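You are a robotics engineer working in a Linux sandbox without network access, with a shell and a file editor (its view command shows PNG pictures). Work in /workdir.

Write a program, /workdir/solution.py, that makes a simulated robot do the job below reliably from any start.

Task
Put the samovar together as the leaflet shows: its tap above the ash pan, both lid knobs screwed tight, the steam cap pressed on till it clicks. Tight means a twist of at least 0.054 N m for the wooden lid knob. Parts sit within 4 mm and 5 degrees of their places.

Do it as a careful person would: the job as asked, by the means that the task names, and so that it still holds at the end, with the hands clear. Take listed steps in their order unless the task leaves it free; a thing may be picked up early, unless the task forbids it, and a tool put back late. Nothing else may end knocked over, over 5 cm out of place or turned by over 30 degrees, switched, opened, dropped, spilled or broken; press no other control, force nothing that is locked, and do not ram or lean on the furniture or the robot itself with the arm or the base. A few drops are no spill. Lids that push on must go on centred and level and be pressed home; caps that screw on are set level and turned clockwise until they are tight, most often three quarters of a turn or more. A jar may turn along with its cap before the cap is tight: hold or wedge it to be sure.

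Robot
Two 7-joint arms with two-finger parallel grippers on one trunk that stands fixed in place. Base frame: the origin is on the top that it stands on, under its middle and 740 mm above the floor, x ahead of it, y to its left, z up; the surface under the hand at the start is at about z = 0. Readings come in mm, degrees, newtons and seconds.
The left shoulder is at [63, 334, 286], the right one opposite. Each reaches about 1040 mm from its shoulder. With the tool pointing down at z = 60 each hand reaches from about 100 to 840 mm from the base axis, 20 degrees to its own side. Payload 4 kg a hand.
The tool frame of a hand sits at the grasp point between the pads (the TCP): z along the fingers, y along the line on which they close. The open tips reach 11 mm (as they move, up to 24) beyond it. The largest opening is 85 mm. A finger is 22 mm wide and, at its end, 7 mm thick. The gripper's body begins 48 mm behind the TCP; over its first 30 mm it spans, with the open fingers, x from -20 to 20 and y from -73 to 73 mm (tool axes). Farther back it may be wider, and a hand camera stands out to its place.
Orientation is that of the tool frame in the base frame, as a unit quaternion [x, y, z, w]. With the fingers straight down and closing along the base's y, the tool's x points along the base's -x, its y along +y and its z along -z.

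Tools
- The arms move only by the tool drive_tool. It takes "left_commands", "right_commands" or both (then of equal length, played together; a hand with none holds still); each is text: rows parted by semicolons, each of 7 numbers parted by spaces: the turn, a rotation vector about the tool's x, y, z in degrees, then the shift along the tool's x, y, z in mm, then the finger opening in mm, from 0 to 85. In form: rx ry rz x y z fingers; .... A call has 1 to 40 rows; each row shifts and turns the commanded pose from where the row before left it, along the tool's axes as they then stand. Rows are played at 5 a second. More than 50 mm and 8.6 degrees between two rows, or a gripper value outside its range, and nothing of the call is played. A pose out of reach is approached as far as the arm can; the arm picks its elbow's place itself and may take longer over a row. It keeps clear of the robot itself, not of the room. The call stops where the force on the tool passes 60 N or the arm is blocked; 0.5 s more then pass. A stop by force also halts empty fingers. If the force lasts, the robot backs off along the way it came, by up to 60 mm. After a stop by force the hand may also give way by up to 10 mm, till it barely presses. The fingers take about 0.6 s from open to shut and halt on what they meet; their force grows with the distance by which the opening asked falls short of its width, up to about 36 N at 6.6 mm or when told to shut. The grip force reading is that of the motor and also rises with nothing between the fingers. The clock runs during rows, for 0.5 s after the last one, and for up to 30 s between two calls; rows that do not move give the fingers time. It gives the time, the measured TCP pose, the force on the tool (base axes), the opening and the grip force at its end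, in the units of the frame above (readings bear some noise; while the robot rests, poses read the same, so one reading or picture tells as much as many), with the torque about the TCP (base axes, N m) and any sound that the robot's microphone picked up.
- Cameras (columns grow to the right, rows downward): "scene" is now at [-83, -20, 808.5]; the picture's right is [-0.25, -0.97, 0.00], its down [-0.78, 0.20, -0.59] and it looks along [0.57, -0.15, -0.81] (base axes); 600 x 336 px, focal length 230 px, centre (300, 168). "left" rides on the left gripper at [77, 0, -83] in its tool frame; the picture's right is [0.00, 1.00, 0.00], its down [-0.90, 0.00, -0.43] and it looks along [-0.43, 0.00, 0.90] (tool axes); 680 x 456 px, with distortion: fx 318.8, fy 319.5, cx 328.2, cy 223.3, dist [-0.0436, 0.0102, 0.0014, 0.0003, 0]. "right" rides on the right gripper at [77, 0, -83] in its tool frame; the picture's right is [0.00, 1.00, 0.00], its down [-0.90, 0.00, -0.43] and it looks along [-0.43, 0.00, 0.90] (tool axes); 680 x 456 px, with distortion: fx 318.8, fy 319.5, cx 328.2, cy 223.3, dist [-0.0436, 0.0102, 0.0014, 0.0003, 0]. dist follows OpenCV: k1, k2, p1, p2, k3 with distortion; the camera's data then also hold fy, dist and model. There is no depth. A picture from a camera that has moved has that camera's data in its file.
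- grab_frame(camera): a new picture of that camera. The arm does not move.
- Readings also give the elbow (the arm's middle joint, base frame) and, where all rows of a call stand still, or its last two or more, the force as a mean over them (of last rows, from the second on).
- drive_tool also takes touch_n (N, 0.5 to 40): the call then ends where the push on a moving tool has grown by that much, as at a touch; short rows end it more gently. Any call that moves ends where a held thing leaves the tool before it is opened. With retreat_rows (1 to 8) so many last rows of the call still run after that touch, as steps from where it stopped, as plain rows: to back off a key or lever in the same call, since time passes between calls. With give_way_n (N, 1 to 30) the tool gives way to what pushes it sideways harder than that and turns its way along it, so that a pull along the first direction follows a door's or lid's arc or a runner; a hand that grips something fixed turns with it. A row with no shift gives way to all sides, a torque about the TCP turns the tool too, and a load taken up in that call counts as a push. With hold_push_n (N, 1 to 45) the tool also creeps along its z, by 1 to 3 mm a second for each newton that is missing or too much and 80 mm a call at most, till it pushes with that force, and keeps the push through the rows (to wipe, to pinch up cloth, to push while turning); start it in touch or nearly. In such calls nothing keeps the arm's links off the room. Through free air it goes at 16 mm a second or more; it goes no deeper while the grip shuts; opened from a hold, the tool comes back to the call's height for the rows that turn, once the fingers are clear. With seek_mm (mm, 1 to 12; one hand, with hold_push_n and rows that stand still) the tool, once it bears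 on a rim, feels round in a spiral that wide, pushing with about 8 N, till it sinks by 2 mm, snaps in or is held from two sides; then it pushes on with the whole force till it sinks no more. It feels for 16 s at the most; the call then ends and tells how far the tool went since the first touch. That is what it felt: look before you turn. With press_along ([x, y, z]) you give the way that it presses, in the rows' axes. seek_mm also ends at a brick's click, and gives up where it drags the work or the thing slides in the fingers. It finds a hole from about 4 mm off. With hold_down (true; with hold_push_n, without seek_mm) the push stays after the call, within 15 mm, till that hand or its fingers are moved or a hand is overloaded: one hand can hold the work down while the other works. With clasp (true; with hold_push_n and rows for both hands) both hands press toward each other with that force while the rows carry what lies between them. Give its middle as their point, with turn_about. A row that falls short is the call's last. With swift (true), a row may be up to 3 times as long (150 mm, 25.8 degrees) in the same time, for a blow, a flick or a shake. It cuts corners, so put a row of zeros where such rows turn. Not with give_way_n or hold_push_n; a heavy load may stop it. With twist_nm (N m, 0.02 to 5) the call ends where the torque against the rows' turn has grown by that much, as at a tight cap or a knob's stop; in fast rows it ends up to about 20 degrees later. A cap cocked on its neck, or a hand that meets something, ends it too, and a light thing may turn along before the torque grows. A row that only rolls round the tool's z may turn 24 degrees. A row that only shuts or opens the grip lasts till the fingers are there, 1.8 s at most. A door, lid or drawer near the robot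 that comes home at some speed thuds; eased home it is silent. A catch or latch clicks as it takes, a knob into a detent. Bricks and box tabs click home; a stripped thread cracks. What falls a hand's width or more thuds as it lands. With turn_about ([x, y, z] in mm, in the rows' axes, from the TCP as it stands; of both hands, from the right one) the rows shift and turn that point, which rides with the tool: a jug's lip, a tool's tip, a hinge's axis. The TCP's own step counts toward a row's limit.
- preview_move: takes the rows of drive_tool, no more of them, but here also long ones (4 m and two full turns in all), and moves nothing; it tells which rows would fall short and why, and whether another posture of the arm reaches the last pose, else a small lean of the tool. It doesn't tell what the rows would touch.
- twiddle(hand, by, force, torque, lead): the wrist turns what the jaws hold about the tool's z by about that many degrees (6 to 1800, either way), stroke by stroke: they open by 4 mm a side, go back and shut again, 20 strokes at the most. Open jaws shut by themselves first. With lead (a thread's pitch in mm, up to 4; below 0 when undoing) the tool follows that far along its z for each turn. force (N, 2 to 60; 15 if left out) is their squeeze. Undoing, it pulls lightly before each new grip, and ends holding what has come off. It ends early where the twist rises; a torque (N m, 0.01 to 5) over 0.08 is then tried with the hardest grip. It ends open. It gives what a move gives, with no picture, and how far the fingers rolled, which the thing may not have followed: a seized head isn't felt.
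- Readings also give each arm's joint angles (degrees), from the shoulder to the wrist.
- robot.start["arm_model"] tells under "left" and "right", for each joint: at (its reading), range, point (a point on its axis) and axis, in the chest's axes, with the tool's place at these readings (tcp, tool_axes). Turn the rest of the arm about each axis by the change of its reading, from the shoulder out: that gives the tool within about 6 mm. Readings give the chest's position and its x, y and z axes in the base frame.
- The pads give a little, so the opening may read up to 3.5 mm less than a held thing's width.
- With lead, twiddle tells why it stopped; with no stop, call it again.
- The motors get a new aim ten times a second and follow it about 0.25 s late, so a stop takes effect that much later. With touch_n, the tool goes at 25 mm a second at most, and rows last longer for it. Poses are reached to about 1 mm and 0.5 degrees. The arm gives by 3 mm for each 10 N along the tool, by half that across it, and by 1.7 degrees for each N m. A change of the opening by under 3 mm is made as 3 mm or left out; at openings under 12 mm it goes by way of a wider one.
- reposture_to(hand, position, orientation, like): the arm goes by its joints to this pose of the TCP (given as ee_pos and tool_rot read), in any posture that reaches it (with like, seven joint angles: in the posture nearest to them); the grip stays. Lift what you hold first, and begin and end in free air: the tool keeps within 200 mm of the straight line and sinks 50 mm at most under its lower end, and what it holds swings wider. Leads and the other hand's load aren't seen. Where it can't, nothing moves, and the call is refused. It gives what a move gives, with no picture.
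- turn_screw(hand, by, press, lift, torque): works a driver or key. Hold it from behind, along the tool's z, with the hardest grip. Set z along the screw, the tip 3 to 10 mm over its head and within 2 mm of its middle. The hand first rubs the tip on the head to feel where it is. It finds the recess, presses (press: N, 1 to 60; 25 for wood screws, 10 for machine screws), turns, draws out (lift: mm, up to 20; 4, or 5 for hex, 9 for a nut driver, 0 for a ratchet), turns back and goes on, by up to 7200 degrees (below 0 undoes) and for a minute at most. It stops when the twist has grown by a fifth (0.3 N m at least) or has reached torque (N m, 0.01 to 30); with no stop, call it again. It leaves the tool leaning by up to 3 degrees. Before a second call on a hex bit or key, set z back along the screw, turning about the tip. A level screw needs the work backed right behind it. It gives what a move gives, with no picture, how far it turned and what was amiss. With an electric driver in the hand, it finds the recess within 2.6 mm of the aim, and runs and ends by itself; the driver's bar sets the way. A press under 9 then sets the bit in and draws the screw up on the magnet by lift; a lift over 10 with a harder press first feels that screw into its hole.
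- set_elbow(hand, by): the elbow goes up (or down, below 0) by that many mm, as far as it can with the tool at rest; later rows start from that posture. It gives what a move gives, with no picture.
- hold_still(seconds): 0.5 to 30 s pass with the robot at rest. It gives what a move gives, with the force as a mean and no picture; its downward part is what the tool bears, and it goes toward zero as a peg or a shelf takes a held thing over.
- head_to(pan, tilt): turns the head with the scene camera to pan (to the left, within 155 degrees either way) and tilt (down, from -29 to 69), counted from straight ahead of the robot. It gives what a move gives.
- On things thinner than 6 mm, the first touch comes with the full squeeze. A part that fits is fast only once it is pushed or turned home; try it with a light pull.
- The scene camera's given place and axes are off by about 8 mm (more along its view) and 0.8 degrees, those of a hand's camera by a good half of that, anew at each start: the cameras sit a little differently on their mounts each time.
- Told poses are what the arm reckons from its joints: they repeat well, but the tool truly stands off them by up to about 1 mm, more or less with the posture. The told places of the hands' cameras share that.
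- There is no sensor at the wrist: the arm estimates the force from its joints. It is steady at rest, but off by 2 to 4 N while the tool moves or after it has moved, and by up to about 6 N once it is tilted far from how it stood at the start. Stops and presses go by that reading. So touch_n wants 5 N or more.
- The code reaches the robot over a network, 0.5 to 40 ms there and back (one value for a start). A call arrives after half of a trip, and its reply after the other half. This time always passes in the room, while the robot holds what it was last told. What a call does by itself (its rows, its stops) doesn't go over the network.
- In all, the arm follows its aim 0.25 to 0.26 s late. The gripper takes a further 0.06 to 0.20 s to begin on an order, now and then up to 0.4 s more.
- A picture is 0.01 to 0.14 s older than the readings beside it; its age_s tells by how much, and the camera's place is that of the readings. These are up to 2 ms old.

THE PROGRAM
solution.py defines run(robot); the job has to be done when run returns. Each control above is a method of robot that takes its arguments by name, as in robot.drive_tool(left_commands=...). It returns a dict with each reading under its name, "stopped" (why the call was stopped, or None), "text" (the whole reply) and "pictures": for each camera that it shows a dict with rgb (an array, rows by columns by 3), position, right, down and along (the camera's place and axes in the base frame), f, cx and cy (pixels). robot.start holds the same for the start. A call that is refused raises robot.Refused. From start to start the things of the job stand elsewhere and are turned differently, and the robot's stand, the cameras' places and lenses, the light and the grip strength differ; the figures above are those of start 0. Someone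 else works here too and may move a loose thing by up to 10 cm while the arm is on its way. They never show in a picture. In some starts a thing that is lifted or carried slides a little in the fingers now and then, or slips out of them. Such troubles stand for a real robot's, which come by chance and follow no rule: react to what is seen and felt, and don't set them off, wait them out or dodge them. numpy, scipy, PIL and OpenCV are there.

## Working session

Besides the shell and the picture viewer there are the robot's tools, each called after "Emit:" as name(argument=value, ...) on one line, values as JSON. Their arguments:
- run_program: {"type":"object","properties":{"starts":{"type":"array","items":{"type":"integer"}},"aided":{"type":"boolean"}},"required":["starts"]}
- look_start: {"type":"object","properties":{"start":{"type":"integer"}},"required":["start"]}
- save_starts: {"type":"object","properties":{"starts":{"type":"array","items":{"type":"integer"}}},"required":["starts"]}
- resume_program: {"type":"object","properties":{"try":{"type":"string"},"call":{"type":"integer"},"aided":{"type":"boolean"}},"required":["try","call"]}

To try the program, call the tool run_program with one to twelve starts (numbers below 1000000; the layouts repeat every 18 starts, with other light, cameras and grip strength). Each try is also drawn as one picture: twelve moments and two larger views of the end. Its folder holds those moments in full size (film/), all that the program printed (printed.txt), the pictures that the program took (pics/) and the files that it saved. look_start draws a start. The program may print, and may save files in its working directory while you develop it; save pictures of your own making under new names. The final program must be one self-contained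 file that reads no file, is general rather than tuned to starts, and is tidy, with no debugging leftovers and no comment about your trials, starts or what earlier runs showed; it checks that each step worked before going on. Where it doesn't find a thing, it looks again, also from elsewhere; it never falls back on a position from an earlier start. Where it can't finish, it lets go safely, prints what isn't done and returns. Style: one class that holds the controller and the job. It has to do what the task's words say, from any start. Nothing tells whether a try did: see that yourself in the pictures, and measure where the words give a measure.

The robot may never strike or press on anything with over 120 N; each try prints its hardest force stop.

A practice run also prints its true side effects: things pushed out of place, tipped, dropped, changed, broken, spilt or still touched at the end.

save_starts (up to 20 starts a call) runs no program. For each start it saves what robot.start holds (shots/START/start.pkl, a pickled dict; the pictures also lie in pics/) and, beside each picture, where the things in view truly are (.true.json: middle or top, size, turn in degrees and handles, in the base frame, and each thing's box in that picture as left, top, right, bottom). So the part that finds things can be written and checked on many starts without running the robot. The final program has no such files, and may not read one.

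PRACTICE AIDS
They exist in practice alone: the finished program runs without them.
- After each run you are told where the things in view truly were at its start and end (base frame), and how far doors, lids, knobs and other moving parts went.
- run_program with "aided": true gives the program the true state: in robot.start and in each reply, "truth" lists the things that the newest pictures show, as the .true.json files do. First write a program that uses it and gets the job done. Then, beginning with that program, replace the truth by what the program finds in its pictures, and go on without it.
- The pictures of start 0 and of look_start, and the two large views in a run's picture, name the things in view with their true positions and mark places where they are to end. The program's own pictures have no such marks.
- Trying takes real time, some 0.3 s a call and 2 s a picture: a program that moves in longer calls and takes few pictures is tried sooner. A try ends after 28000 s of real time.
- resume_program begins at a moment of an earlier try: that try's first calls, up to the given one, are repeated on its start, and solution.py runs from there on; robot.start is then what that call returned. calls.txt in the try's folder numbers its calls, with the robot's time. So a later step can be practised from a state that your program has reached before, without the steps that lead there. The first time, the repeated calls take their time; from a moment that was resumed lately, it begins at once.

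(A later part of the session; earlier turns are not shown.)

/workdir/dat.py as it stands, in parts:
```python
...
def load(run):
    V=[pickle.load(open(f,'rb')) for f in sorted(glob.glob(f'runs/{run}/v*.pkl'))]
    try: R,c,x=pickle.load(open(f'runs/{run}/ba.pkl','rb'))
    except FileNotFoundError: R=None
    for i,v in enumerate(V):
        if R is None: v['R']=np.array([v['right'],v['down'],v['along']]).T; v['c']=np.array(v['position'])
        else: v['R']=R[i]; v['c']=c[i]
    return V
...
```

```bash
cd /workdir && sed -n 1,340p src/f_job.py
```

```text
# ---------------------------------------------------------------- the controller and the job

STANDING = np.array([5, 5, 1, 0, 0, 5])
ON_ITS_LEVEL = np.array([5, 5, 0.3, 0, 0, 5])
SEATED = np.array([3, 3, 1, 1.5, 1.5, 4])
SLIDING = np.array([0.6, 0.4, 4, 1.5, 5, 0.7])
FINE = (2, 1.5, 1, 1, 0.8)
LARGEST_FIRST = ('boiler', 'lid', 'crown', 'foot', 'teapot', 'teapot lid', 'strainer', 'grate', 'flue pipe', 'ash pan',
                 'knob', 'steam cap', 'tap plug')
CONVINCING = {'knob': 0.52, 'steam cap': 0.52, 'tap plug': 0.33}
STATIONS = [('left', (500, 120)), ('right', (450, -450)), ('right', (540, -170)), ('right', (500, 80)),
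            ('right', (220, -140)), ('left', (540, 330)), ('left', (280, 200)), ('right', (250, -560)),
            ('left', (350, 560))]
PECKS = [np.zeros(2)] + [radius * np.array([np.cos(angle), np.sin(angle)]) for radius, count in ((1.1, 5), (2.2, 7))
                         for angle in np.arange(count) * 4 * np.pi / count]
STROKE, KNOB_TORQUE = 90, 0.1
ATTEMPTS = 7


class Setback(Exception):
    """Something went wrong that another attempt may mend."""


class DeadEnd(Exception):
    """The job cannot be finished."""


class SamovarAssembler:
    def __init__(self, robot):
        self.robot, self.state = robot, robot.start
        self.opening = dict.fromkeys(HANDS, 85.0)
        self.aim = {hand: self.tool(hand) for hand in HANDS}
        self.mounts = {hand: Record(change=np.zeros(6), known=False) for hand in HANDS}
        self.parts = {name: Record(name=name, kind=kind, body=body_of(kind), pose=None, home=None, lost=False,
                                   seated=name == 'foot')
                      for name, kind in [('foot', 'foot')] + [(step.name, step.kind) for step in STEPS]}
        self.foot = self.parts['foot']
        self.leaflet = np.zeros((0, 3))
        self.overview = []
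        self.held = None
        self.front_known = self.snapped = False

    # ------------------------------------------------------------ moving

    def tool(self, hand):
        pose = frame(self.state[hand + '_ee_pos'])
        pose[:3, :3] = Rotation.from_quat(self.state[hand + '_tool_rot']).as_matrix()
        return pose

    def drive(self, hand, steps, **options):
        """Play steps, each a pose relative to the one before; tells whether the call was stopped."""
        rows = [' '.join('%.3f' % v for v in [*turn_of(s), *s[:3, 3], self.opening[hand]]) for s in steps]
        self.state = self.robot.drive_tool(**{hand + '_commands': ';'.join(rows)}, **options)
        aim = reduce(np.matmul, steps, self.aim[hand])
        astray = self.state['stopped'] or distance(aim, self.tool(hand)) > 3
        self.aim[hand] = self.tool(hand) if astray else aim
        for sound in re.findall(r'\b(snap|click|pop)\b', ' '.join(re.findall(r'heard:(.*)', self.state['text']))):
            self.snapped = sound != 'pop'
        return self.state['stopped']

    def glide(self, hand, goal, pace=25.0, **options):
        """Move straight to a pose nearby, by so many mm a row; tells whether the call was stopped."""
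        change = inverse(self.aim[hand]) @ goal
        shift, turn = change[:3, 3], turn_of(change)
        count = int(np.clip(np.ceil(max(np.linalg.norm(shift) / pace, np.linalg.norm(turn) / 8.4) - 0.01), 0, 39))
        poses = [frame(shift * share, turn * share) for share in np.linspace(0, 1, count + 1)]
        return self.drive(hand, [inverse(a) @ b for a, b in zip(poses, poses[1:])] + [np.eye(4)], **options)

    def jaws(self, hand, opening):
        self.opening[hand] = opening
        self.drive(hand, [np.eye(4)])
        return self.state[hand + '_width']

    def roll(self, hand, angle):
        """Turn the last joint by an angle."""
        count = min(int(abs(angle) // 8.4) + 1, 39)
        if self.drive(hand, [frame(turn=UP * angle * SENSE[hand][6] / count)] * count + [np.eye(4)]):
            raise Setback('the wrist was stopped')

    def known(self, *ignored):
        """The parts whose places are known, but for the one in hand."""
        return [part for part in self.parts.values() if part.pose is not None and not part.lost
                and not any(part is other for other in (*ignored, self.held and self.held.part))]

    def obstacles(self, *ignored):
        """A search tree of points on the things around, and on the robot's posts."""
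        posts = [lathe([(0, 0), (radius, 0), (radius, height), (0, height)], (x, y, 0)).rows[::12, :3] for
                 x, y, radius, height in ((0, 0, 45, 130), (-110, 0, 30, 800), (60, 330, 55, 220), (60, -330, 55, 220))]
        return cKDTree(np.vstack([self.leaflet, *posts, *[carry(p.pose, p.body.skin) for p in self.known(*ignored)]]))

    def room_at(self, hand, angles, obstacles):
        """How much room the arm, its hand and their load have at these angles, up to 40 mm."""
        pose, links = arm_at(hand, angles)
        points = hand_body(round(self.state[hand + '_width'])).rough
        if self.held and self.held.hand == hand:
            points = np.vstack([points, carry(self.held.pose, self.held.part.body.rough)])
        points = carry(pose, points)
        return min(40, points[:, 2].min() - 8, obstacles.query(points, distance_upper_bound=40)[0].min(),
                   obstacles.query(links[4:], distance_upper_bound=105)[0].min() - 65)

    def first_free(self, hand, poses, room):
        """The first of the poses that is within reach and leaves that much room, or None."""
        obstacles = self.obstacles()
        for pose in poses:
            angles, margin = joint_angles(hand, pose)
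            if margin > 4 and self.room_at(hand, angles, obstacles) >= room:
                return pose
        return None

    def travel(self, hand, goal):
        """Go to a pose by the joints, by way of higher postures where things are in the way."""
        here, (there, margin) = np.array(self.state[hand + '_joint angles']), joint_angles(hand, goal)
        if margin < 1:
            raise Setback('a pose is out of reach')
        obstacles = self.obstacles()
        needed = min(28, 0.7 * self.room_at(hand, here, obstacles), 0.7 * self.room_at(hand, there, obstacles))
        ups, downs = higher_postures(hand, here), higher_postures(hand, there)

        @lru_cache(maxsize=None)
        def is_clear(a, b):
            between = np.linspace(a, b, int(np.abs(np.subtract(a, b)) @ [4, 4, 3, 3, 2, 2, 1] / 6) + 2)
            return all(self.room_at(hand, angles, obstacles) >= needed for angles in between)

        ways = ([*ups[:up + 1], *between, *downs[down::-1]]
                for up, down in sorted(product(range(len(ups)), range(len(downs))), key=sum)
                for between in wrist_first_or_last(ups[up], downs[down]))
        way = next((way for way in ways if all(is_clear(a, b) for a, b in zip(way, way[1:]))), None)
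        if way is None:
            raise Setback('there is no clear way')
        for before, angles in zip(way, way[1:]):
            if before[:6] == angles[:6]:
                self.roll(hand, angles[6] - before[6])
            else:
                self.reposture(hand, goal if angles is way[-1] else arm_at(hand, angles)[0], angles)
            self.feel_load()
        self.glide(hand, goal)

    def reposture(self, hand, pose, angles):
        self.state = self.robot.reposture_to(hand=hand, position=pose[:3, 3].tolist(), like=list(angles),
                                             orientation=Rotation.from_matrix(pose[:3, :3]).as_quat().tolist())
        self.aim[hand] = self.tool(hand) if self.state['stopped'] else pose
        if self.state['stopped']:
            self.feel_load()
            raise Setback('the arm was stopped')

    def park(self, hand):
        goal = pointing_down((300, 540 * np.sign(SHOULDER[hand][1]), 380), 180)
        if distance(self.tool(hand), goal) > 20:
            self.travel(hand, goal)

    def make_way_for(self, hand):
        self.park(HANDS[hand == HANDS[0]])

    # ------------------------------------------------------------ seeing

    def look(self, hand):
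        change, tool = self.mounts[hand].change, self.tool(hand)
        picture = {**self.robot.grab_frame(camera=hand)['pictures'][hand], 'position': carry(tool, CAMERA)}
        view = make_view(picture, frame(change[:3], change[3:]))
        view.hand, view.tool = hand, tool
        view.screens = [(hand_body(round(self.state[hand + '_width'])), tool)]
        view.free = free_pixels(view)
        if self.held and self.held.hand == hand:
            self.see_load(view)
            view.screens.append((self.held.part.body, self.held.part.pose))
        return view

    def look_all_round(self, hand, spot):
        """Four views from high over a spot, with the wrist turned on between them."""
        self.make_way_for(hand)
        rolls = np.array([-135, -45, 45, 135]) * (1 if self.state[hand + '_joint angles'][6] < 0 else -1)
        inward = unit(SHOULDER[hand][:2] - spot)
        choices = (joint_angles(hand, pointing_down((*(spot + inward * nearer), height), 180))
                   for nearer in range(0, 600, 40) for height in (max(335, self.stack_top() + 65), 335))
        obstacles = self.obstacles()
        angles = next((angles for angles, margin in choices if margin > 8 and
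                       all(self.room_at(hand, [*angles[:6], roll], obstacles) >= 35 for roll in rolls)), None)
        if angles is None:
            return []
        self.opening[hand] = 85
        self.travel(hand, arm_at(hand, [*angles[:6], rolls[0]])[0])
        views = [self.look(hand)]
        for turn in np.diff(rolls):
            self.roll(hand, turn)
            views.append(self.look(hand))
        return views

    def look_from(self, hand, part, sides, lean):
        """Slanting views of a part from close by, from about these bearings."""
        top, views = carry(part.pose, part.body.rough)[:, 2].max(), []
        point = np.r_[part.pose[:2, 3], max(top - 25, (top + part.pose[2, 3]) / 2)]
        for side in sides:
            choices = product((0, 20, -20, 40, -40), (175, 215, 270), (lean, lean + 10, lean - 15))
            pose = self.first_free(hand, (looking_at(point, away + 0.4 * np.ptp(part.body.rough[:, 0]),
                                                     side + 180 + turn, slant) for turn, away, slant in choices), 30)
            if pose is not None:
                self.travel(hand, pose)
                views.append(self.look(hand))
        return views

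    def scenery(self, *ignored):
        return [(part.body, part.pose) for part in self.known(*ignored)]

    def measure(self, part, views, leeway, reach):
        """Fit a part's pose to the views, within a reach of where it is thought to be."""
        others = self.scenery(part)
        spans = dict(x=(reach, 1.5), y=(reach, 1.5), yaw=(42 * (part.kind == 'tap plug' and not part.seated), 6))
        found = fit([track(part.body, likeliest(views, part.body, part.pose, spans, others), leeway)], views, others, FINE)
        found.sure = found.score > 0.85 * CONVINCING.get(part.kind, 0.4)
        return found

    def calibrate(self, hand, views):
        """Find how the camera sits on the hand, from views of the larger parts from several sides."""
        mount, views = self.mounts[hand], [view for view in views if view.hand == hand]
        parts = [part for part in self.known() if part.kind in LARGEST_FIRST[:5]]
        if not views:
            return
        things = ([(part.body, part.pose) for part in parts]
                  or [(body_of(kind), rough_place(views, kind)) for kind in ('lid', 'crown')])
        tracks = [track(body, pose, STANDING * (0.4 if parts else 1.5)) for body, pose in things]
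        fit(tracks, views, scales=(() if mount.known else (18, 8, 4)) + FINE, mount=mount)
        mount.known = max(thing.score for thing in tracks) > 0.5
        if not mount.known:
            mount.change = np.zeros(6)
            for view in views:
                view.pose = view.told

    def search(self, parts, views):
        """Look for these parts all over the table."""
        level = lru_cache(maxsize=None)(partial(level_edges, views, TABLE))
        for part in sorted(parts, key=lambda part: LARGEST_FIRST.index(part.kind)):
            others, floor = self.scenery(), 0 if part is self.foot else BOARD
            taken = cKDTree(np.vstack([carry(pose, body.skin)[:, :2] for body, pose in others] + [(9e3, 9e3)]))
            clear = (pose for pose, match in peaks(*outline_map(level, part.kind, floor), TABLE, floor, 25) if match > 0.1
                     and np.mean(taken.query(carry(pose, part.body.rough)[:, :2])[0] < 3) < 0.2)
            fits = []
            for pose in islice(clear, 4):
                near = [view for view in views if np.linalg.norm((view.pose - pose)[:2, 3]) < 330]
                fits.append(fit([track(part.body, pose, STANDING * [1, 1, 3, 1, 1, 1])], near, others, (3, *FINE[:4])))
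            best = max(fits, key=lambda found: found.score * min(found.seen, 50), default=None)
            if best and best.score > CONVINCING.get(part.kind, 0.4) and best.seen > 40:
                part.pose = upright((*best.pose[:2, 3], BOARD * (best.pose[2, 3] > BOARD / 2)), yaw_of(best.pose))
                if part.kind == 'lid':
                    part.pose = likeliest(views, body_of('lid marks'), part.pose, dict(yaw=(180, 1.5)))

    def survey(self, parts, stations, least):
        """Look from one station after another until these parts are found; tells which are not."""
        self.overview = views = []
        for part in parts:
            part.pose = None
        for number, (hand, spot) in enumerate(stations, 1):
            views += self.look_all_round(hand, np.array(spot))
            if number < least:
                continue
            for hand in HANDS:
                if not self.mounts[hand].known:
                    self.calibrate(hand, views)
            for part in parts:
                part.pose = None
            self.search(parts, [view for view in views if self.mounts[view.hand].known])
            if all(part.pose is not None for part in parts):
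                break
        return [part for part in parts if part.pose is None]

    def find_again(self, part):
        """Search for a part that is not where it was, from over that place first."""
        before, spot = part.pose, part.pose[:2, 3]
        hand = self.nearest_hand(spot)
        stations = [(hand, spot), (hand, spot + 130 * unit(SHOULDER[hand][:2] - spot)), *STATIONS[1:], STATIONS[0]]
        try:
            if self.survey([part], stations, 1):
                raise DeadEnd('the %s cannot be found' % part.name)
        except Setback:
            part.pose = before
            raise
        part.lost = False

    def find_foot_again(self):
        """Find the foot after it was moved, with whatever it carries."""
        before, riders = self.foot.pose, [(part, part.pose) for part in self.stack() if part is not self.foot]
        for part, _ in riders:
            part.pose = None
        try:
            self.find_again(self.foot)
            self.foot.pose = min(self.sides_of_foot(), key=lambda side: abs(yaw_of(inverse(before) @ side)))
            self.front_known = bool(riders)
        finally:
            for part, pose in riders:
                part.pose = pose if self.foot.lost else self.foot.pose @ inverse(before) @ pose

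    def lose(self, part, reason):
        part.lost, part.seated = True, part is self.foot
        raise Setback(reason)

    def nearest_hand(self, spot):
        hands = [hand for hand in HANDS if self.mounts[hand].known]
        return min(hands, key=lambda hand: np.linalg.norm(SHOULDER[hand][:2] - spot))

    def sides_of_foot(self):
        return [turned_by(self.foot.pose, turn) for turn in range(0, 360, 90)]

    def find_front(self):
        """Turn the foot's frame so that its front is the wall with the recess for the ash pan."""
        hand = self.nearest_hand(self.foot.pose[:2, 3])
        self.make_way_for(hand)

        def contrast(side, views):
            values = [value for view in views if (value := recess_contrast(view, side)) is not None]
            return np.median(values) if values else 0.1 - 0.02 * side[0, 1]

        seen = []
        for side in sorted(self.sides_of_foot(), key=lambda side: -contrast(side, self.overview)):
            self.foot.pose = side
            views = self.look_from(hand, self.foot, [yaw_of(side) - 90], -28)
            found = self.measure(self.foot, views, ON_ITS_LEVEL, 4.5)
            if views and not found.sure:
                self.lose(self.foot, 'the foot has been moved')
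            seen.append((contrast(found.pose, views), found.pose))
            if seen[-1][0] > 0.25:
                break
        self.foot.pose, self.front_known = max(seen, key=lambda pair: pair[0])[1], True

    # ------------------------------------------------------------ choosing grips

    def stack(self):
        return [part for part in self.known() if part.seated]

    def stack_top(self):
        return max([carry(part.pose, part.body.rough)[:, 2].max() for part in self.stack()], default=0)

    def goal_of(self, step):
        base = self.parts[step.base].pose
        return upright(carry(upright(base[:3, 3], yaw_of(base)), step.seat), yaw_of(self.foot.pose))

    def option(self, hand, pose, opening, obstacles, rise):
        """How awkward it is to stand at the pose and rise from it (infinite if it can't be), and the wrist's angle."""
        (angles, margin), (higher, higher_margin) = (joint_angles(hand, raised(pose, height)) for height in (0, rise))
        margin = min(margin, higher_margin)
```

```bash
cd /workdir && sed -n 341,680p src/f_job.py
```

```text
        if margin < 4 or np.abs(angles - higher).max() > 60:
            return np.inf, 0
        points = carry(pose, hand_body(round(opening)).skin[::3])
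        room = min(15, points[:, 2].min() - 5, obstacles.query(arm_at(hand, angles)[1][4:])[0].min() - 75,
                   *[obstacles.query(points + UP * height, distance_upper_bound=15)[0].min() for height in (0, 20, 40)])
        return (np.inf if room < 3.5 else 40 / room + 40 / min(margin, 25)), angles[6]

    def plan(self, step, start, goal, rise):
        """The hand, the grip and the turns of start and goal with which a part is best moved; None if there is none."""
        obstacles, best = self.obstacles(self.parts[step.name]), Record(cost=np.inf)
        wrist_range = 120 if step.kind == 'knob' else 180
        for grip, hand in product(sorted(step.grips, key=lambda grip: abs(grip.lean)), HANDS):
            basic = abs(grip.lean) / 4 + 4 * (self.tool(hand)[1, 3] * np.sign(SHOULDER[hand][1]) > 500)
            if basic + 8.5 >= best.cost or not self.mounts[hand].known:
                continue
            picks = [(turn, *self.option(hand, turned_by(start, turn) @ grip.pose, grip.opening, obstacles,
                                         hover_height(step, grip))) for turn in step.alike]
            drops = [(spin, *self.option(hand, turned_by(goal, spin) @ grip.pose, grip.release, obstacles, rise))
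                     for spin in step.spins if min(pick[1] for pick in picks) < np.inf]
            for (turn, taking, first), (spin, placing, second) in product(picks, drops):
                rolling = abs(first - self.state[hand + '_joint angles'][6]) + abs(second - first) + abs(second) / 2
                cost = basic + taking + placing + rolling / 150
                if cost < best.cost and abs(second) < wrist_range:
                    best = Record(cost=cost, hand=hand, grip=grip, turn=turn, spin=spin)
        return best if best.cost < np.inf else None

    def rise_over_stack(self, goal):
        return self.stack_top() + 22 - goal[2, 3]

    # ------------------------------------------------------------ taking

    def take(self, step, plan):
        """Go over the part, make sure of its place, and grip it."""
        part, hand, grip = self.parts[step.name], plan.hand, plan.grip
        part.pose, above = turned_by(part.pose, plan.turn), hover_height(step, grip)
        self.make_way_for(hand)
        self.opening[hand] = grip.opening
        self.travel(hand, raised(part.pose @ grip.pose, above))
        found = self.measure(part, [self.look(hand)], ON_ITS_LEVEL, 12)
        if not found.sure:
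            self.lose(part, 'it is not where it was')
        change, part.pose = inverse(part.pose) @ found.pose, found.pose
        if np.linalg.norm(change[:3, 3]) > 6 or abs(yaw_of(change)) > 15:
            raise Setback('it stands a little differently than was thought')
        self.glide(hand, raised(part.pose @ grip.pose, above - 15), 6)
        if self.glide(hand, part.pose @ grip.pose, 5, touch_n=8):
            raise Setback('the fingers met something')
        width = self.jaws(hand, 0)
        view = self.look(hand)
        found = fit([track(part.body, part.pose, [1, 2, 0.2, 1, 0.3, 3], view.tool)], [view], self.scenery(part), FINE)
        if abs(width - grip.width) > 2.5 or found.score < 0.2:
            self.jaws(hand, grip.opening)
            raise Setback('the grip is not as it should be')
        self.held = Record(part=part, step=step, hand=hand, grip=grip, pose=inverse(view.tool) @ found.pose,
                           width=width, score=found.score, seen=True)
        if found.pose[2, 3] < BOARD + 3:
            part.home = found.pose

    def feel_load(self):
        held = self.held
        if held and self.state[held.hand + '_width'] < min(held.width - 2, held.width / 2):
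            held.part.pose, self.held = self.tool(held.hand) @ held.pose, None
            self.lose(held.part, 'it slipped out of the fingers')

    def see_load(self, view):
        """Follow a part that has slid in the fingers."""
        self.feel_load()
        held = self.held
        body, others, expected = held.part.body, self.scenery(), view.tool @ held.pose
        found = fit([track(body, expected, SLIDING, view.tool)], [view], others, FINE)
        if found.score < 0.85 * held.score:
            start = likeliest([view], body, expected, dict(z=(21, 1), pitch=(27, 1.5)), others, view.tool)
            other = fit([track(body, start, SLIDING, view.tool)], [view], others, FINE)
            found = other if other.score > max(found.score + 0.08, 0.7 * held.score) else found
        held.seen = found.score > 0.5 * held.score
        slide = np.linalg.norm(carry(found.pose, body.rough) - carry(expected, body.rough), axis=1).max()
        if held.seen and slide > 1.3:
            held.pose = inverse(view.tool) @ found.pose
        held.part.pose = view.tool @ held.pose
        return found

    def lift(self):
        """Raise the load, drawing it out of its recess first if it is in one."""
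        hand, step = self.held.hand, self.held.step
        way, left = self.way_of(step), distance(self.tool(hand) @ self.held.pose, self.goal_of(step))
        if way[2] == 0 and left < step.depth:
            self.glide(hand, moved(self.aim[hand], -way * (step.depth + 5 - left)), 4)
        self.glide(hand, raised(self.aim[hand], 55), 8)
        self.feel_load()

    # ------------------------------------------------------------ placing

    def seat_of(self, step, spin):
        """The part's pose when it has been set on its base."""
        return raised(turned_by(self.goal_of(step), spin), step.proud)

    def way_of(self, step):
        return self.goal_of(step)[:3, :3] @ step.way

    def bring(self, step, spin):
        """Carry the load to just before its seat, making sure of its base from two sides on the way."""
        held, hand, base = self.held, self.held.hand, self.parts[step.base]

        def before_seat():
            way = self.way_of(step)
            return moved(self.seat_of(step, spin), UP * (way[2] == 0) - way * (step.depth + 5 - step.proud))

        hover = raised(before_seat(), self.rise_over_stack(before_seat())) @ inverse(held.pose)
        across = unit(hover[:3, 1] * [1, 1, 0])
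        off_centre = held.pose[1, 3] if abs(held.pose[1, 3]) > 30 else (self.tool(hand) - hover)[:3, 3] @ across
        across *= np.copysign(55 + 0.55 * np.ptp(held.part.body.rough[:, 0]), off_centre)
        aside = self.first_free(hand, (moved(hover, across * share + UP * more)
                                       for share in (1, 0.7, -1, -0.7) for more in (0, 40, 80)), 15)
        self.travel(hand, hover if aside is None else aside)
        views = [self.look(hand)]
        if self.glide(hand, raised(before_seat(), self.rise_over_stack(before_seat())) @ inverse(held.pose), 20):
            raise Setback('the load met something')
        views.append(self.look(hand))
        found = self.measure(base, views, ON_ITS_LEVEL, 6)
        if not found.sure:
            self.lose(self.foot, 'the samovar has been moved')
        base.pose = upright((*found.pose[:2, 3], base.pose[2, 3]), yaw_of(found.pose))
        if tilt_of(held.part.pose) > 15 or not held.seen:
            raise Setback('it has turned in the fingers')
        front = before_seat() @ inverse(held.pose)
        if self.aim[hand][2, 3] > front[2, 3] + 30:
            self.glide(hand, raised(front, 20), 10)
        if self.glide(hand, front, 5, touch_n=8):
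            raise Setback('the load met something')

    def insert(self, seat, way, depth):
        """Feel the load into its place, trying a little to the sides where it stands on a rim."""
        held, hand, level = self.held, self.held.hand, way[2] == 0
        for offset in PECKS:
            aside = np.cross(way, UP) * offset[0] + UP * (0.9 + offset[1] / 2) if level else np.r_[offset, 0]
            end = moved(seat, aside) @ inverse(held.pose)
            self.glide(hand, moved(end, -way * (depth + 2.5)), 4)
            self.glide(hand, moved(end, way * (1.2 if level else 4)), 2 if level else 1.5, touch_n=5)
            self.look(hand)
            short = (seat - held.part.pose)[:3, 3] @ way
            if held.seen and short < min(depth / 2, 3.3) and tilt_of(held.part.pose) < 4:
                return
            self.glide(hand, moved(self.aim[hand], -way * (depth + 2.5 - short)), 4)
            self.look(hand)
        raise Setback('it does not go in')

    def let_go(self):
        held, self.held = self.held, None
        self.jaws(held.hand, held.grip.release)

    def withdraw(self, hand):
        """Draw the open fingers off along their length, then rise clear of the things around."""
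        self.glide(hand, self.aim[hand] @ frame(-30 * UP), 8)
        near = [carry(part.pose, part.body.rough)[:, 2].max() for part in self.known()
                if np.linalg.norm((part.pose - self.aim[hand])[:2, 3]) < 110]
        self.glide(hand, raised(self.aim[hand], max(max(near, default=0) + 55 - self.aim[hand][2, 3], 15)), 15)

    def set_down(self, spot):
        """Stand the load on a free spot."""
        hand = self.held.hand
        self.travel(hand, raised(spot, 55) @ inverse(self.held.pose))
        self.look(hand)
        self.insert(spot, -UP, 20)
        self.let_go()
        self.withdraw(hand)

    # ------------------------------------------------------------ fastening

    def screw_tight(self, hand, step):
        """Turn the knob between the fingers clockwise, a stroke at a time, until it resists twice running."""
        middle, lid, stops = self.aim[hand], self.parts[step.base], 0
        for count in range(32):
            if self.glide(hand, turned_by(raised(middle, -0.2 * min(count, 16)), -STROKE / 2)):
                raise Setback('the fingers met something')
            self.state = self.robot.twiddle(hand=hand, by=STROKE, force=15, torque=KNOB_TORQUE, lead=1.0)
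            self.aim[hand] = self.tool(hand)
            stops = stops + 1 if self.state['stopped'] else 0
            if stops == 2:
                break
        else:
            raise Setback('it does not get tight')
        opening, stud = self.opening[hand], self.goal_of(step)
        lid.pose = upright(lid.pose[:3, 3], yaw_of(self.foot.pose))
        self.glide(hand, moved(middle, (self.goal_of(step) - stud)[:3, 3] - 3 * UP))
        self.jaws(hand, 0)
        self.jaws(hand, opening)

    def press_home(self, hand, part):
        """Press the cap with the shut finger tips, ever harder, until it snaps on."""
        tips = part.pose[:3, 3] + UP * (np.ptp(part.body.rows[:, 2]) + finger_reach(0))
        pose = pointing_down(tips, heading_of(self.aim[hand]))
        self.glide(hand, self.aim[hand] @ frame(-25 * UP), 8)
        self.jaws(hand, 0)
        self.glide(hand, raised(pose, 9), 4)
        for force in (16, 28, 40, 40):
            self.glide(hand, raised(pose, 2), 4)
            self.glide(hand, raised(pose, -19), 1, touch_n=force)
            if self.snapped:
                return
        raise Setback('it does not click')

    # ------------------------------------------------------------ the job

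    def misfit(self, step, pose):
        """How far a part stands off its seat, as a share of what is allowed."""
        off = inverse(self.goal_of(step)) @ pose
        twist = 0 if step.alike is ALL_ROUND else wrap(yaw_of(off), 360 / len(step.alike))
        return max(np.linalg.norm(off[:3, 3]) / (2.5 if step.proud else 4), tilt_of(off) / 5, abs(twist) / 5)

    def confirm(self, step, hand):
        """Check that the part sits as it should, looking from more sides where that is in doubt."""
        part, goal = self.parts[step.name], self.goal_of(step)
        part.pose, views = upright(goal[:3, 3], yaw_of(part.pose)), [self.look(hand)]
        found = self.measure(part, views, SEATED, 1.5)
        if not found.sure or self.misfit(step, found.pose) > 0.6:
            side, spans = heading_of(self.aim[hand]) - 180, dict(x=(7.5, 1.5), y=(7.5, 1.5), z=(12, 1.5))
            views += self.look_from(hand, part, (side - 80, side + 80), -15)
            part.pose = likeliest(views, part.body, part.pose, spans, self.scenery(part))
            found = self.measure(part, views, SEATED * [1, 1, 3, 3, 3, 1], 1.5)
        part.pose = found.pose
        if not found.sure:
            self.lose(part, 'it is not on its seat')
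        if self.misfit(step, found.pose) > 0.85:
            raise Setback('it does not sit right')
        part.pose, part.seated = upright((*found.pose[:2, 3], goal[2, 3]), yaw_of(found.pose)), True

    def pass_on(self, step):
        """Move a part to a spot that a larger one has left, from which one hand can bring it to its seat."""
        part, goal = self.parts[step.name], self.goal_of(step)
        for other in self.stack():
            if other.home is None or np.ptp(other.body.rough[:, 0]) < 60:
                continue
            spot = upright(other.home[:3, 3], yaw_of(part.pose))
            if self.obstacles(part).query(carry(spot, part.body.rough))[0].min() < 20:
                continue
            plan = self.plan(step, spot, goal, self.rise_over_stack(goal)) and self.plan(step, part.pose, spot, 55)
            if plan:
                self.take(step, plan)
                self.lift()
                self.set_down(turned_by(spot, plan.spin))
                return self.plan(step, part.pose, goal, self.rise_over_stack(goal))
        return None

    def assemble(self, step):
        if not self.front_known:
            self.find_front()
        part, goal = self.parts[step.name], self.goal_of(step)
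        plan = self.plan(step, part.pose, goal, self.rise_over_stack(goal)) or self.pass_on(step)
        if plan is None:
            raise DeadEnd('no hand can bring the %s to its place' % step.name)
        hand = plan.hand
        if step.proud and distance(part.pose, goal) < step.proud + 2:
            grip = turned_by(upright(part.pose[:3, 3], yaw_of(goal)), plan.spin) @ plan.grip.pose
            self.make_way_for(hand)
            self.opening[hand] = plan.grip.release
            self.travel(hand, raised(grip, 60))
            self.glide(hand, grip, 5, touch_n=8)
        else:
            self.take(step, plan)
            self.lift()
            self.bring(step, plan.spin)
            self.snapped = False
            self.insert(self.seat_of(step, plan.spin), self.way_of(step), step.depth - step.proud)
            self.let_go()
        if step.kind == 'knob':
            self.screw_tight(hand, step)
        elif step.kind == 'steam cap':
            self.press_home(hand, part)
        self.withdraw(hand)
        self.confirm(step, hand)

    def recover(self):
        """After a setback: put a load back, get clear, and find what was lost."""
        self.feel_load()
        if self.held:
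            self.lift()
            self.set_down(self.held.part.home)
        for hand in HANDS:
            if self.room_at(hand, self.state[hand + '_joint angles'], self.obstacles()) < 15:
                self.withdraw(hand)
        for part in self.parts.values():
            if part.lost:
                self.find_foot_again() if part is self.foot else self.find_again(part)

    def persist(self, step):
        for attempt in range(ATTEMPTS):
            try:
                if attempt:
                    self.recover()
                return self.assemble(step)
            except (Setback, self.robot.Refused) as setback:
                print('Setback with the %s: %s.' % (step.name, setback))
        self.recover()
        raise DeadEnd('the %s would not go on' % step.name)

    def prepare(self):
        """Find all parts, how the cameras sit on the hands, and where the leaflet stands."""
        for hand in HANDS:
            if self.aim[hand][2, 3] < 330:
                self.glide(hand, raised(self.aim[hand], 335 - self.aim[hand][2, 3]))
        missing = self.survey(list(self.parts.values()), STATIONS, 4)
        for hand in HANDS:
            self.calibrate(hand, self.overview)
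        self.leaflet = leaflet_face([view for view in self.overview if self.mounts[view.hand].known])
        if missing and (missing := self.survey(missing, STATIONS, 2)):
            raise DeadEnd('the %s cannot be found' % ' and the '.join(part.name for part in missing))

    def finish(self):
        """Leave nothing in the hands and take them out of the way."""
        if self.held:
            hand = self.held.hand
            self.glide(hand, raised(self.aim[hand], -(self.tool(hand) @ self.held.pose)[2, 3] - 5), 5, touch_n=6)
            self.let_go()
            self.withdraw(hand)
        for hand in HANDS:
            self.park(hand)

    def run(self):
        for stage in (self.build, self.finish):
            try:
                stage()
            except (DeadEnd, Setback, self.robot.Refused) as reason:
                print('Stopped: %s.' % reason)
        missing = [part.name for part in self.parts.values() if not part.seated]
        print('Not put on: %s.' % ', '.join(missing) if missing else 'The samovar is assembled.')

    def build(self):
        self.prepare()
        for step in STEPS:
            self.persist(step)


def run(robot):
    SamovarAssembler(robot).run()
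```

```bash
cd /workdir && cat dev.py fake.py l2.sh ln.sh off.py; ls runs | tail; ls
```

```text
# ================================================================ practice only
import pickle, base64, time
np.set_printoptions(precision=1, suppress=True, linewidth=200)
TRUE = {'samovar foot': 'foot', 'fire grate': 'grate', 'samovar boiler': 'boiler', 'flue pipe': 'flue pipe', 'boiler lid': 'lid',
        'teapot crown': 'crown', 'porcelain teapot': 'teapot', 'tea strainer': 'strainer', 'teapot lid': 'teapot lid', 'ash pan': 'ash pan',
        'tap plug': 'tap plug', 'wooden lid knob': 'knob', 'steam cap': 'steam cap', 'samovar leaflet': 'leaflet'}
OFFSET = {'boiler': (0, -27.7), 'teapot': (-0.3, 0)}
def true_pose(t):
    kind = TRUE[t['name']]
    return upright([*t['centre'][:2], t['foot_top_z'][0]], t['yaw']) @ frame([*-np.array(OFFSET.get(kind, (0, 0))), 0])
class Spy:
    def __init__(s, robot, n=0): s.r, s.n, s.start, s.Refused, s.truth, s.log = robot, n, robot.start, robot.Refused, [], []; s.wall = {}; s.cpu = []; s.c0 = time.process_time(); s.owner = None
    def __getattr__(s, k):
        def call(**kw):
            s.n += 1; t0 = time.time(); s.cpu.append(time.process_time() - s.c0)
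            try: r = getattr(s.r, k)(**kw)
            except s.Refused as e:
                s.n -= 1; s.owner.say('REFUSED', k, str(e)[:150]); raise
            s.wall[k] = s.wall.get(k, 0) + time.time() - t0; s.c0 = time.process_time()
            if r.get('truth'): s.truth = r['truth']
            s.log.append('%d %s %s -> %s' % (s.n, k, str(kw)[:260], r['text'][:1600] if k != 'grab_frame' else ''))
            heard = re.findall(r'heard:.*', r['text'])
            if heard or k == 'twiddle' and r['stopped'] or k == 'reposture_to' and r['stopped']: s.owner.say('EVENT', k, heard, str(r['stopped'])[:70], re.findall(r'rolled: \S+', r['text']))
            return r
        return call
class Dev(SamovarAssembler):
    loud = False
    def __init__(s, robot):
        super().__init__(Spy(robot)); s.robot.owner = s; s.shots = []; s.lines = []; s.ctx = ''
    def say(s, *a):
        line = ' '.join(str(x) for x in (s.robot.n, *a)); s.lines.append(line)
        if s.loud: print(line)
    def err(s, part, pose):
        ts = [t for t in s.robot.truth if TRUE.get(t['name']) == part.kind]
        if not ts: return ''
        t = min(ts, key=lambda t: np.linalg.norm(true_pose(t)[:3, 3] - pose[:3, 3]))
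        return 'err %s %s t%d' % ((pose - true_pose(t))[:3, 3], '' if part.kind not in ('foot', 'ash pan', 'boiler', 'lid', 'tap plug', 'teapot') else '%.1f' % wrap(yaw_of(pose) - t['yaw']), t['tilt'])
    def measure(s, part, views, leeway, reach):
        import sys
        found = super().measure(part, views, leeway, reach)
        s.say(sys._getframe(1).f_code.co_name, part.name, '%.2f/%d' % (found.score, found.seen), (found.pose - part.pose)[:3, 3], 'y%.1f t%.1f' % (wrap(yaw_of(found.pose) - yaw_of(part.pose)), tilt_of(found.pose)), s.err(part, found.pose))
        return found
    def see_load(s, view):
        before = s.held.pose; found = super().see_load(view); h = s.held; c = inverse(view.tool) @ found.pose @ inverse(before)
        s.say(' load', h.part.name, '%.2f/%.2f/%d' % (found.score, h.score, found.seen), 'w%.1f' % s.state[h.hand + '_width'], c[:3, 3], turn_of(c), 'ADOPT' * (h.pose is not before), s.err(h.part, h.part.pose), 'stop' * bool(s.state['stopped']))
        return found
    def take(s, step, plan):
        s.say('PLAN', step.name, 't%.0f' % s.state['time_s'], plan.hand, 'lean', plan.grip.lean, 'turn', plan.turn, 'spin', plan.spin, 'cost %.1f' % plan.cost)
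        super().take(step, plan); h = s.held
        s.say(' grip', 'w%.1f' % h.width, 'F', s.state[h.hand + '_grip_force'], '%.2f' % h.score, (h.pose - inverse(h.grip.pose))[:3, 3], s.err(h.part, s.tool(h.hand) @ h.pose))
    def insert(s, seat, way, depth):
        n = len(s.shots); super().insert(seat, way, depth)
        s.say(' in', s.held.part.name, 'pecks', (len(s.shots) - n + 1) // 2, (s.held.part.pose - seat)[:3, 3], 'F', s.state[s.held.hand + '_ft_force'])
    def search(s, parts, views):
        super().search(parts, views)
        s.say('search', len(views), 't%.0f' % s.state['time_s'], 'missing', [p.name for p in parts if p.pose is None], [(p.name, p.pose[:3, 3].round().tolist()) for p in parts if p.pose is not None and len(parts) < 4])
    def prepare(s):
        super().prepare(); s.say('mounts', {h: m.change.round(1).tolist() for h, m in s.mounts.items()}, 'leaflet', len(s.leaflet))
    def find_front(s):
        super().find_front(); s.say('front', s.foot.pose[:3, 3], '%.1f' % yaw_of(s.foot.pose), 'contrast', recess_contrast(s.last, s.foot.pose), s.err(s.foot, s.foot.pose))
    def assemble(s, step):
        s.mark()
        try: super().assemble(step)
        except Setback as e:
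            s.say('SETBACK', step.name, e); raise
        finally: s.dump()
    def screw_tight(s, hand, step):
        n = s.robot.n; super().screw_tight(hand, step); s.say(' screwed', (s.robot.n - n - 3) // 2, 'strokes')
    def look(s, hand):
        n = s.robot.n + 1
        s.shots.append(dict(n=n, hand=hand, tool=s.tool(hand), w=s.state[hand + '_width'], mount=s.mounts[hand].change.copy(),
                            poses={k: p.pose for k, p in s.parts.items()}, held=s.held and s.held.part.name, inhand=s.held and s.held.pose))
        try: v = super().look(hand)
        finally: s.shots[-1]['truth'] = s.robot.truth
        s.last = v; v.n = n
        return v
    def mark(s):
        pickle.dump(dict(n=s.robot.n, aim=s.aim, opening=s.opening, mounts={h: vars(m) for h, m in s.mounts.items()}, leaflet=s.leaflet.astype(np.float32), front=s.front_known,
                         parts={k: {a: b for a, b in vars(p).items() if a != 'body'} for k, p in s.parts.items()}), open('state%03d.pkl' % s.robot.n, 'wb'))
    def restore(s):
        d = pickle.loads(base64.b64decode(STATE)); s.robot.n = d['n']; s.opening = d['opening']; s.leaflet = d['leaflet']; s.front_known = d['front']
        for h, m in d['mounts'].items(): vars(s.mounts[h]).update(m)
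        for k, p in d['parts'].items(): vars(s.parts[k]).update(p)
        s.state = s.robot.r.start; s.aim = d['aim']
    def dump(s):
        pickle.dump(s.shots, open('shots.pkl', 'wb')); open('log.txt', 'w').write('\n'.join(s.robot.log)); open('lines.txt', 'w').write('\n'.join(s.lines))
def run(robot):
    d = Dev(robot)
    try:
        if STATE: d.restore()
        experiment(d)
    except Exception:
        import traceback; print(traceback.format_exc()[-900:])
    finally:
        d.say('end t%.0f' % d.state['time_s'], 'wall', {k: round(v) for k, v in d.robot.wall.items()}, 'cpu', round(sum(d.robot.cpu))); d.dump()
"""a kinematic stand-in to catch plain bugs: python fake.py START"""
import sys,pickle,json,glob,os,numpy as np,time
src=open('solution.py').read(); exec(src)
st=sys.argv[1]; S=pickle.load(open(f'shots/{st}/start.pkl','rb')); truth=[]
for f in glob.glob(f'shots/{st}/pics/*.true.json'):
    for t in json.load(open(f))['things']:
        if not any(t['name']==u['name'] and t['centre']==u['centre'] for u in truth): truth.append(t)
class Fake:
    class Refused(Exception): pass
    def __init__(s): s.start=dict(S,truth=truth); s.s=dict(s.start)
    def put(s,h,T,q=None):
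        s.s=dict(s.s); s.s[h+'_ee_pos']=T[:3,3].tolist(); s.s[h+'_tool_rot']=Rotation.from_matrix(T[:3,:3]).as_quat().tolist()
        if q is None:
            q,m=joint_angles(h,T); assert m>0,('reach',T)
        s.s[h+'_joint angles']=list(q); return s.s
    def T(s,h): return frame(s.s[h+'_ee_pos'],Rotation.from_quat(s.s[h+'_tool_rot']).as_rotvec(degrees=True))
    def drive_tool(s,**k):
        h='left' if 'left_commands' in k else 'right'; T=s.T(h)
        for r in k[h+'_commands'].split(';'):
            v=[float(x) for x in r.split()]; T=T@frame(v[3:6],v[:3])
        q=s.s[h+'_joint angles']; roll=np.abs(T[:3,2:]-s.T(h)[:3,2:]).max()<.01
        s.put(h,T,[*q[:6],q[6]+SENSE[h][6]*sum(float(r.split()[2]) for r in k[h+'_commands'].split(';'))] if roll else None); s.s[h+'_width']=v[6]; return s.s
    def reposture_to(s,hand,position,orientation,like): return s.put(hand,frame(position,Rotation.from_quat(orientation).as_rotvec(degrees=True)),like)
    def hold_still(s,seconds): return s.s
    def grab_frame(s,camera):
        P=s.T(camera)@frame((77,0,-83),(-20,-20,88.37)); p=dict(S['pictures'][camera],position=P[:3,3],right=P[:3,0],down=P[:3,1],along=P[:3,2]); p['rgb']=p['rgb']*0
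        return dict(pictures={camera:p},text='',truth=truth)
os.makedirs('/tmp/fake',exist_ok=True); os.chdir('/tmp/fake'); t=time.time()
best_shift=lambda views,body,pose,*a,**k:(pose,1)
Dev.say=lambda s,*a: print(*a) if a[0] in ("SETBACK","seated") else 0
Fake.twiddle=lambda s,**k:s.s
run(Fake()); print(time.time()-t)
#!/bin/bash
grep -E "${2:-.}" runs/$1/lines.txt | sed 's/stopped in row/row/; s/(right hand).*//; s/(left hand).*//; s/  */ /g; s/\[ /[/g; s/ \]/]/g; s/\.0\([],)]\)/\1/g; s/,//g; s/fingers rolled/r/; s/stopped: the twist at the wrist rose to the torque asked for/TIGHT/' | cut -c1-${3:-190}
#!/bin/bash
# ln.sh RUN [regex]
grep -E "${2:-.}" runs/$1/lines.txt | sed 's/stopped in row/row/; s/(right hand).*//; s/(left hand).*//; s/  */ /g; s/\[ /[/g; s/ \]/]/g; s/-0\. /0 /g; s/\. / /g; s/\.\]/]/g' | cut -c1-${3:-170}
"""offline helpers: from off import *"""
import glob,json,pickle,time,re
for f in sorted(glob.glob('src/*.py')): exec(open(f).read())
STATE=''; exec(open('dev.py').read().split('class Spy')[0])
import dat
np.set_printoptions(precision=2,suppress=True,linewidth=200)
def mount_of(c): return frame(c[:3],c[3:])
def load_run(run,only=None):
    shots=pickle.load(open(f'runs/{run}/shots.pkl','rb'))
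    files=sorted([f for f in glob.glob(f'runs/{run}/pics/*.png') if not f.split('/')[-1].startswith('000_') and 'scene' not in f],key=lambda f:int(f.split('/')[-1].split('_')[0]))[-len(shots):]
    V={}
    for s,f in zip(shots,files):
        if only is not None and s['n'] not in only: continue
        p=json.load(open(f[:-4]+'.json')); p['position']=carry(s['tool'],CAMERA); p['rgb']=cv2.imread(f)[...,::-1]
        v=make_view(p,mount_of(s['mount'])); v.hand=s['hand']; v.tool=s['tool']; v.screens=[(hand_body(round(s['w'])),s['tool'])]; v.s=s; v.n=s['n']; V[s['n']]=v
    return V
def truths(*lists):
    out={}
    for l in lists:
        for t in l or []:
            k=TRUE.get(t['name'])
            if k=='knob': k='knob%d'%min([i for i in range(9) if 'knob%d'%i not in out or np.linalg.norm(out['knob%d'%i][:2,3]-t['centre'][:2])<5])
            if k: out[k]=true_pose(t)
    return out
def kind_of(k): return 'knob' if 'knob' in k else k
def overlay(v,items,focus=None,W=None,margin=12):
    """items: (body,pose) list; focus: index of the item to zoom on"""
    P=[]
    for i,(b,T) in enumerate(items):
        idx,w=shown_edges(v,b,T,[x for j,x in enumerate(items) if j!=i]); P.append((project(v,carry(T,b.rows[idx,:3])),w))
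    lo,hi,k=np.zeros(2),v.size-1.,1
    if focus is not None and len(P[focus][0]): lo=P[focus][0].min(0)-margin; hi=P[focus][0].max(0)+margin
    if W: k=W/(hi-lo).max()
    im=cv2.warpAffine(v.rgb[...,::-1].copy(),np.array([[-k,0,hi[0]*k],[0,-k,hi[1]*k]]),tuple(((hi-lo)*k).astype(int).tolist()),flags=cv2.INTER_CUBIC)
    for px,w in P:
        for p,ww in zip((hi-px)*k,w): cv2.circle(im,tuple(np.round(p*8).astype(int).tolist()),7,(255,0,255) if ww==1 else (255,255,0),-1,cv2.LINE_AA,3)
    cv2.putText(im,str(getattr(v,'n','')),(2,12),0,.45,(0,0,255)); return im
def show(ims,name='a',W=1400): cv2.imwrite(f'pics/{name}.png',dat.tile(ims,W))
STARTS=(0,2,5,6,8,10,11,16,21,23,35,41)
def survey_of(st):
    V=[];ts=[]
    for f in sorted(glob.glob(f'runs/008_start{st}/v*.pkl')):
        p=pickle.load(open(f,'rb')); ts+=p['truth']
        if 'p' in p:
            T=frame(p['p'],Rotation.from_quat(p['q']).as_rotvec(degrees=True)); p['position']=carry(T,CAMERA)
        v=make_view(p); v.hand=p['hand']; v.n=len(V)
        if 'p' in p: v.tool=T; v.screens=[(hand_body(85),T)]
        V.append(v)
    return V,truths(ts)
014_start11
014_start16
014_start2
014_start21
014_start23
014_start35
014_start41
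014_start5
014_start6
014_start8
ba.py
base_dev.py
build.py
dat.py
dev.py
el.py
fake.py
kin0.py
l2.sh
leaf.py
lg.py
ln.sh
models_dev.py
models_init.py
mont.py
mounts.pkl
off.py
ov.py
pics
pos.pkl
refine.py
runs
shots
solution.py
src
start0
t1.py
t2.py
t3.py
t4.py
t5.py
t6.py
t7.py
t8.py
t9.py
tmp1.py
x1.py
x2.py
x3.py
x4.py
x5.py
x6.py
xa.py
```

```bash
cd /workdir && cat t3.py | head -30; cat t4.py | head -30; python - <<'E'
import json,glob
for f in glob.glob('shots/0/pics/*scene*.true.json'):
    for t in json.load(open(f))['things']: print(t)
E
grep -m3 twiddle runs/013*/log.txt | cut -c1-900 | head -5; grep -h "TIGHT\|twist at" runs/013*/log.txt | head -2 | cut -c1-900
```

```text
from off import *
import sys
def data(st):
    V=list(load_run(f'014_start{st}').values()); T=truths(*[v.s['truth'] for v in V]); return V,T
if __name__=='__main__':
  M={}
  for st in STARTS:
    V,T=data(st); T.pop('leaflet')
    for h in HANDS:
        out=[]
        for name,vs in (('all',V[:20]),('far',V[:12]),('near',V[12:16])) if h=='right' else (('all',V[20:]),):
            for v in vs: v.pose=v.told
            m=Record(change=np.zeros(6)); tr=[track(body_of(kind_of(k)),p,STANDING) for k,p in T.items() if k in ('foot','lid','crown','boiler','teapot','flue pipe')]
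            fit(tr,vs,scales=(18,8,4,2,1.5,1,1,.8),mount=m); out.append(m.change)
        M[st,h]=out[0]; print(st,h[0],out[0],*[o-out[0] for o in out[1:]],flush=True)
  pickle.dump(M,open('mounts.pkl','wb'))
from t3 import *
M=pickle.load(open('mounts.pkl','rb'))
def cal(st):
    V,T=data(st)
    for v in V: v.pose=v.told@mount_of(M[st,v.hand])
    return V,T
def fitted(V,T,k,z=.01):
    return fit([track(body_of(kind_of(k)),T[k],[2,2,z,0,0,2])],V,[(body_of(kind_of(n)),p) for n,p in T.items() if n!=k and n!='leaflet'],(2,1.5,1,1,.8))
{'name': 'samovar foot', 'centre': [506.0, -165.0, 42.0], 'size': [124.0, 124.0, 84.0], 'yaw': 58.0, 'tilt': 0, 'foot_top_z': [0.0, 84.0], 'box': [276, 142, 312, 175]}
{'name': 'fire grate', 'centre': [609.0, -456.0, 22.0], 'size': [73.0, 73.0, 27.0], 'yaw': 89.0, 'tilt': 0, 'foot_top_z': [8.0, 35.0], 'box': [341, 126, 356, 137]}
{'name': 'samovar boiler', 'centre': [449.0, -428.0, 71.0], 'size': [190.0, 186.0, 125.0], 'yaw': 89.0, 'tilt': 0, 'foot_top_z': [8.0, 133.0], 'box': [341, 133, 387, 172]}
{'name': 'flue pipe', 'centre': [388.0, -564.0, 83.0], 'size': [52.0, 52.0, 150.0], 'yaw': 89.0, 'tilt': 0, 'foot_top_z': [8.0, 158.0]}
{'name': 'boiler lid', 'centre': [445.0, 39.0, 19.0], 'size': [124.0, 124.0, 22.0], 'yaw': 90.0, 'tilt': 0, 'foot_top_z': [8.0, 30.0], 'box': [233, 168, 264, 194]}
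{'name': 'teapot crown', 'centre': [575.0, 13.0, 29.0], 'size': [77.0, 77.0, 41.0], 'yaw': 90.0, 'tilt': 0, 'foot_top_z': [8.0, 49.0], 'box': [241, 143, 259, 161]}
{'name': 'porcelain teapot', 'centre': [521.0, 193.0, 41.0], 'size': [149.0, 88.0, 66.0], 'yaw': 180.0, 'tilt': 0, 'foot_top_z': [8.0, 74.0], 'box': [194, 152, 219, 185]}
{'name': 'tea strainer', 'centre': [646.0, 172.0, 29.0], 'size': [54.0, 54.0, 41.0], 'yaw': 90.0, 'tilt': 0, 'foot_top_z': [8.0, 49.0], 'box': [204, 140, 218, 154]}
{'name': 'teapot lid', 'centre': [400.0, 194.0, 23.0], 'size': [52.0, 52.0, 30.0], 'yaw': 90.0, 'tilt': 0, 'foot_top_z': [8.0, 38.0], 'box': [203, 193, 217, 205]}
{'name': 'ash pan', 'centre': [610.0, -351.0, 21.0], 'size': [70.0, 94.0, 26.0], 'yaw': 89.0, 'tilt': 0, 'foot_top_z': [8.0, 34.0], 'box': [319, 126, 337, 144]}
{'name': 'tap plug', 'centre': [485.0, -569.0, 35.0], 'size': [28.0, 17.0, 54.0], 'yaw': 89.0, 'tilt': 0, 'foot_top_z': [8.0, 62.0]}
{'name': 'wooden lid knob', 'centre': [650.0, -13.0, 21.0], 'size': [21.0, 21.0, 26.0], 'yaw': 90.0, 'tilt': 0, 'foot_top_z': [8.0, 34.0]}
{'name': 'wooden lid knob', 'centre': [650.0, 42.0, 21.0], 'size': [21.0, 21.0, 26.0], 'yaw': 90.0, 'tilt': 0, 'foot_top_z': [8.0, 34.0]}
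{'name': 'steam cap', 'centre': [651.0, 97.0, 17.0], 'size': [16.0, 16.0, 18.0], 'yaw': 90.0, 'tilt': 0, 'foot_top_z': [8.0, 26.0]}
{'name': 'boiler board', 'centre': [501.0, -454.0, 11.0], 'size': [320.0, 320.0, 22.0], 'yaw': 89.0, 'tilt': 0, 'foot_top_z': [0.0, 22.0], 'box': [313, 120, 396, 186]}
{'name': 'samovar leaflet', 'centre': [206.0, 71.0, 133.0], 'size': [420.0, 193.0, 265.0], 'yaw': 93.0, 'tilt': 0, 'foot_top_z': [0.0, 265.0], 'box': [141, 201, 317, 291]}
runs/013_start0/log.txt:87 twiddle {'hand': 'right', 'by': 90, 'force': 15, 'torque': 0.075, 'lead': 1.0} -> time_s: 137.8
runs/013_start0/log.txt:90 twiddle {'hand': 'right', 'by': 90, 'force': 15, 'torque': 0.075, 'lead': 1.0} -> time_s: 148.6
runs/013_start0/log.txt:93 twiddle {'hand': 'right', 'by': 90, 'force': 15, 'torque': 0.075, 'lead': 1.0} -> time_s: 159.1
runs/013_start5/log.txt:91 twiddle {'hand': 'left', 'by': 80, 'force': 15, 'torque': 0.075, 'lead': 1.0} -> time_s: 151.9
runs/013_start5/log.txt:94 twiddle {'hand': 'left', 'by': 80, 'force': 15, 'torque': 0.075, 'lead': 1.0} -> time_s: 162.4
stopped: the twist at the wrist rose to the torque asked for
stopped: the twist at the wrist rose to the torque asked for
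```

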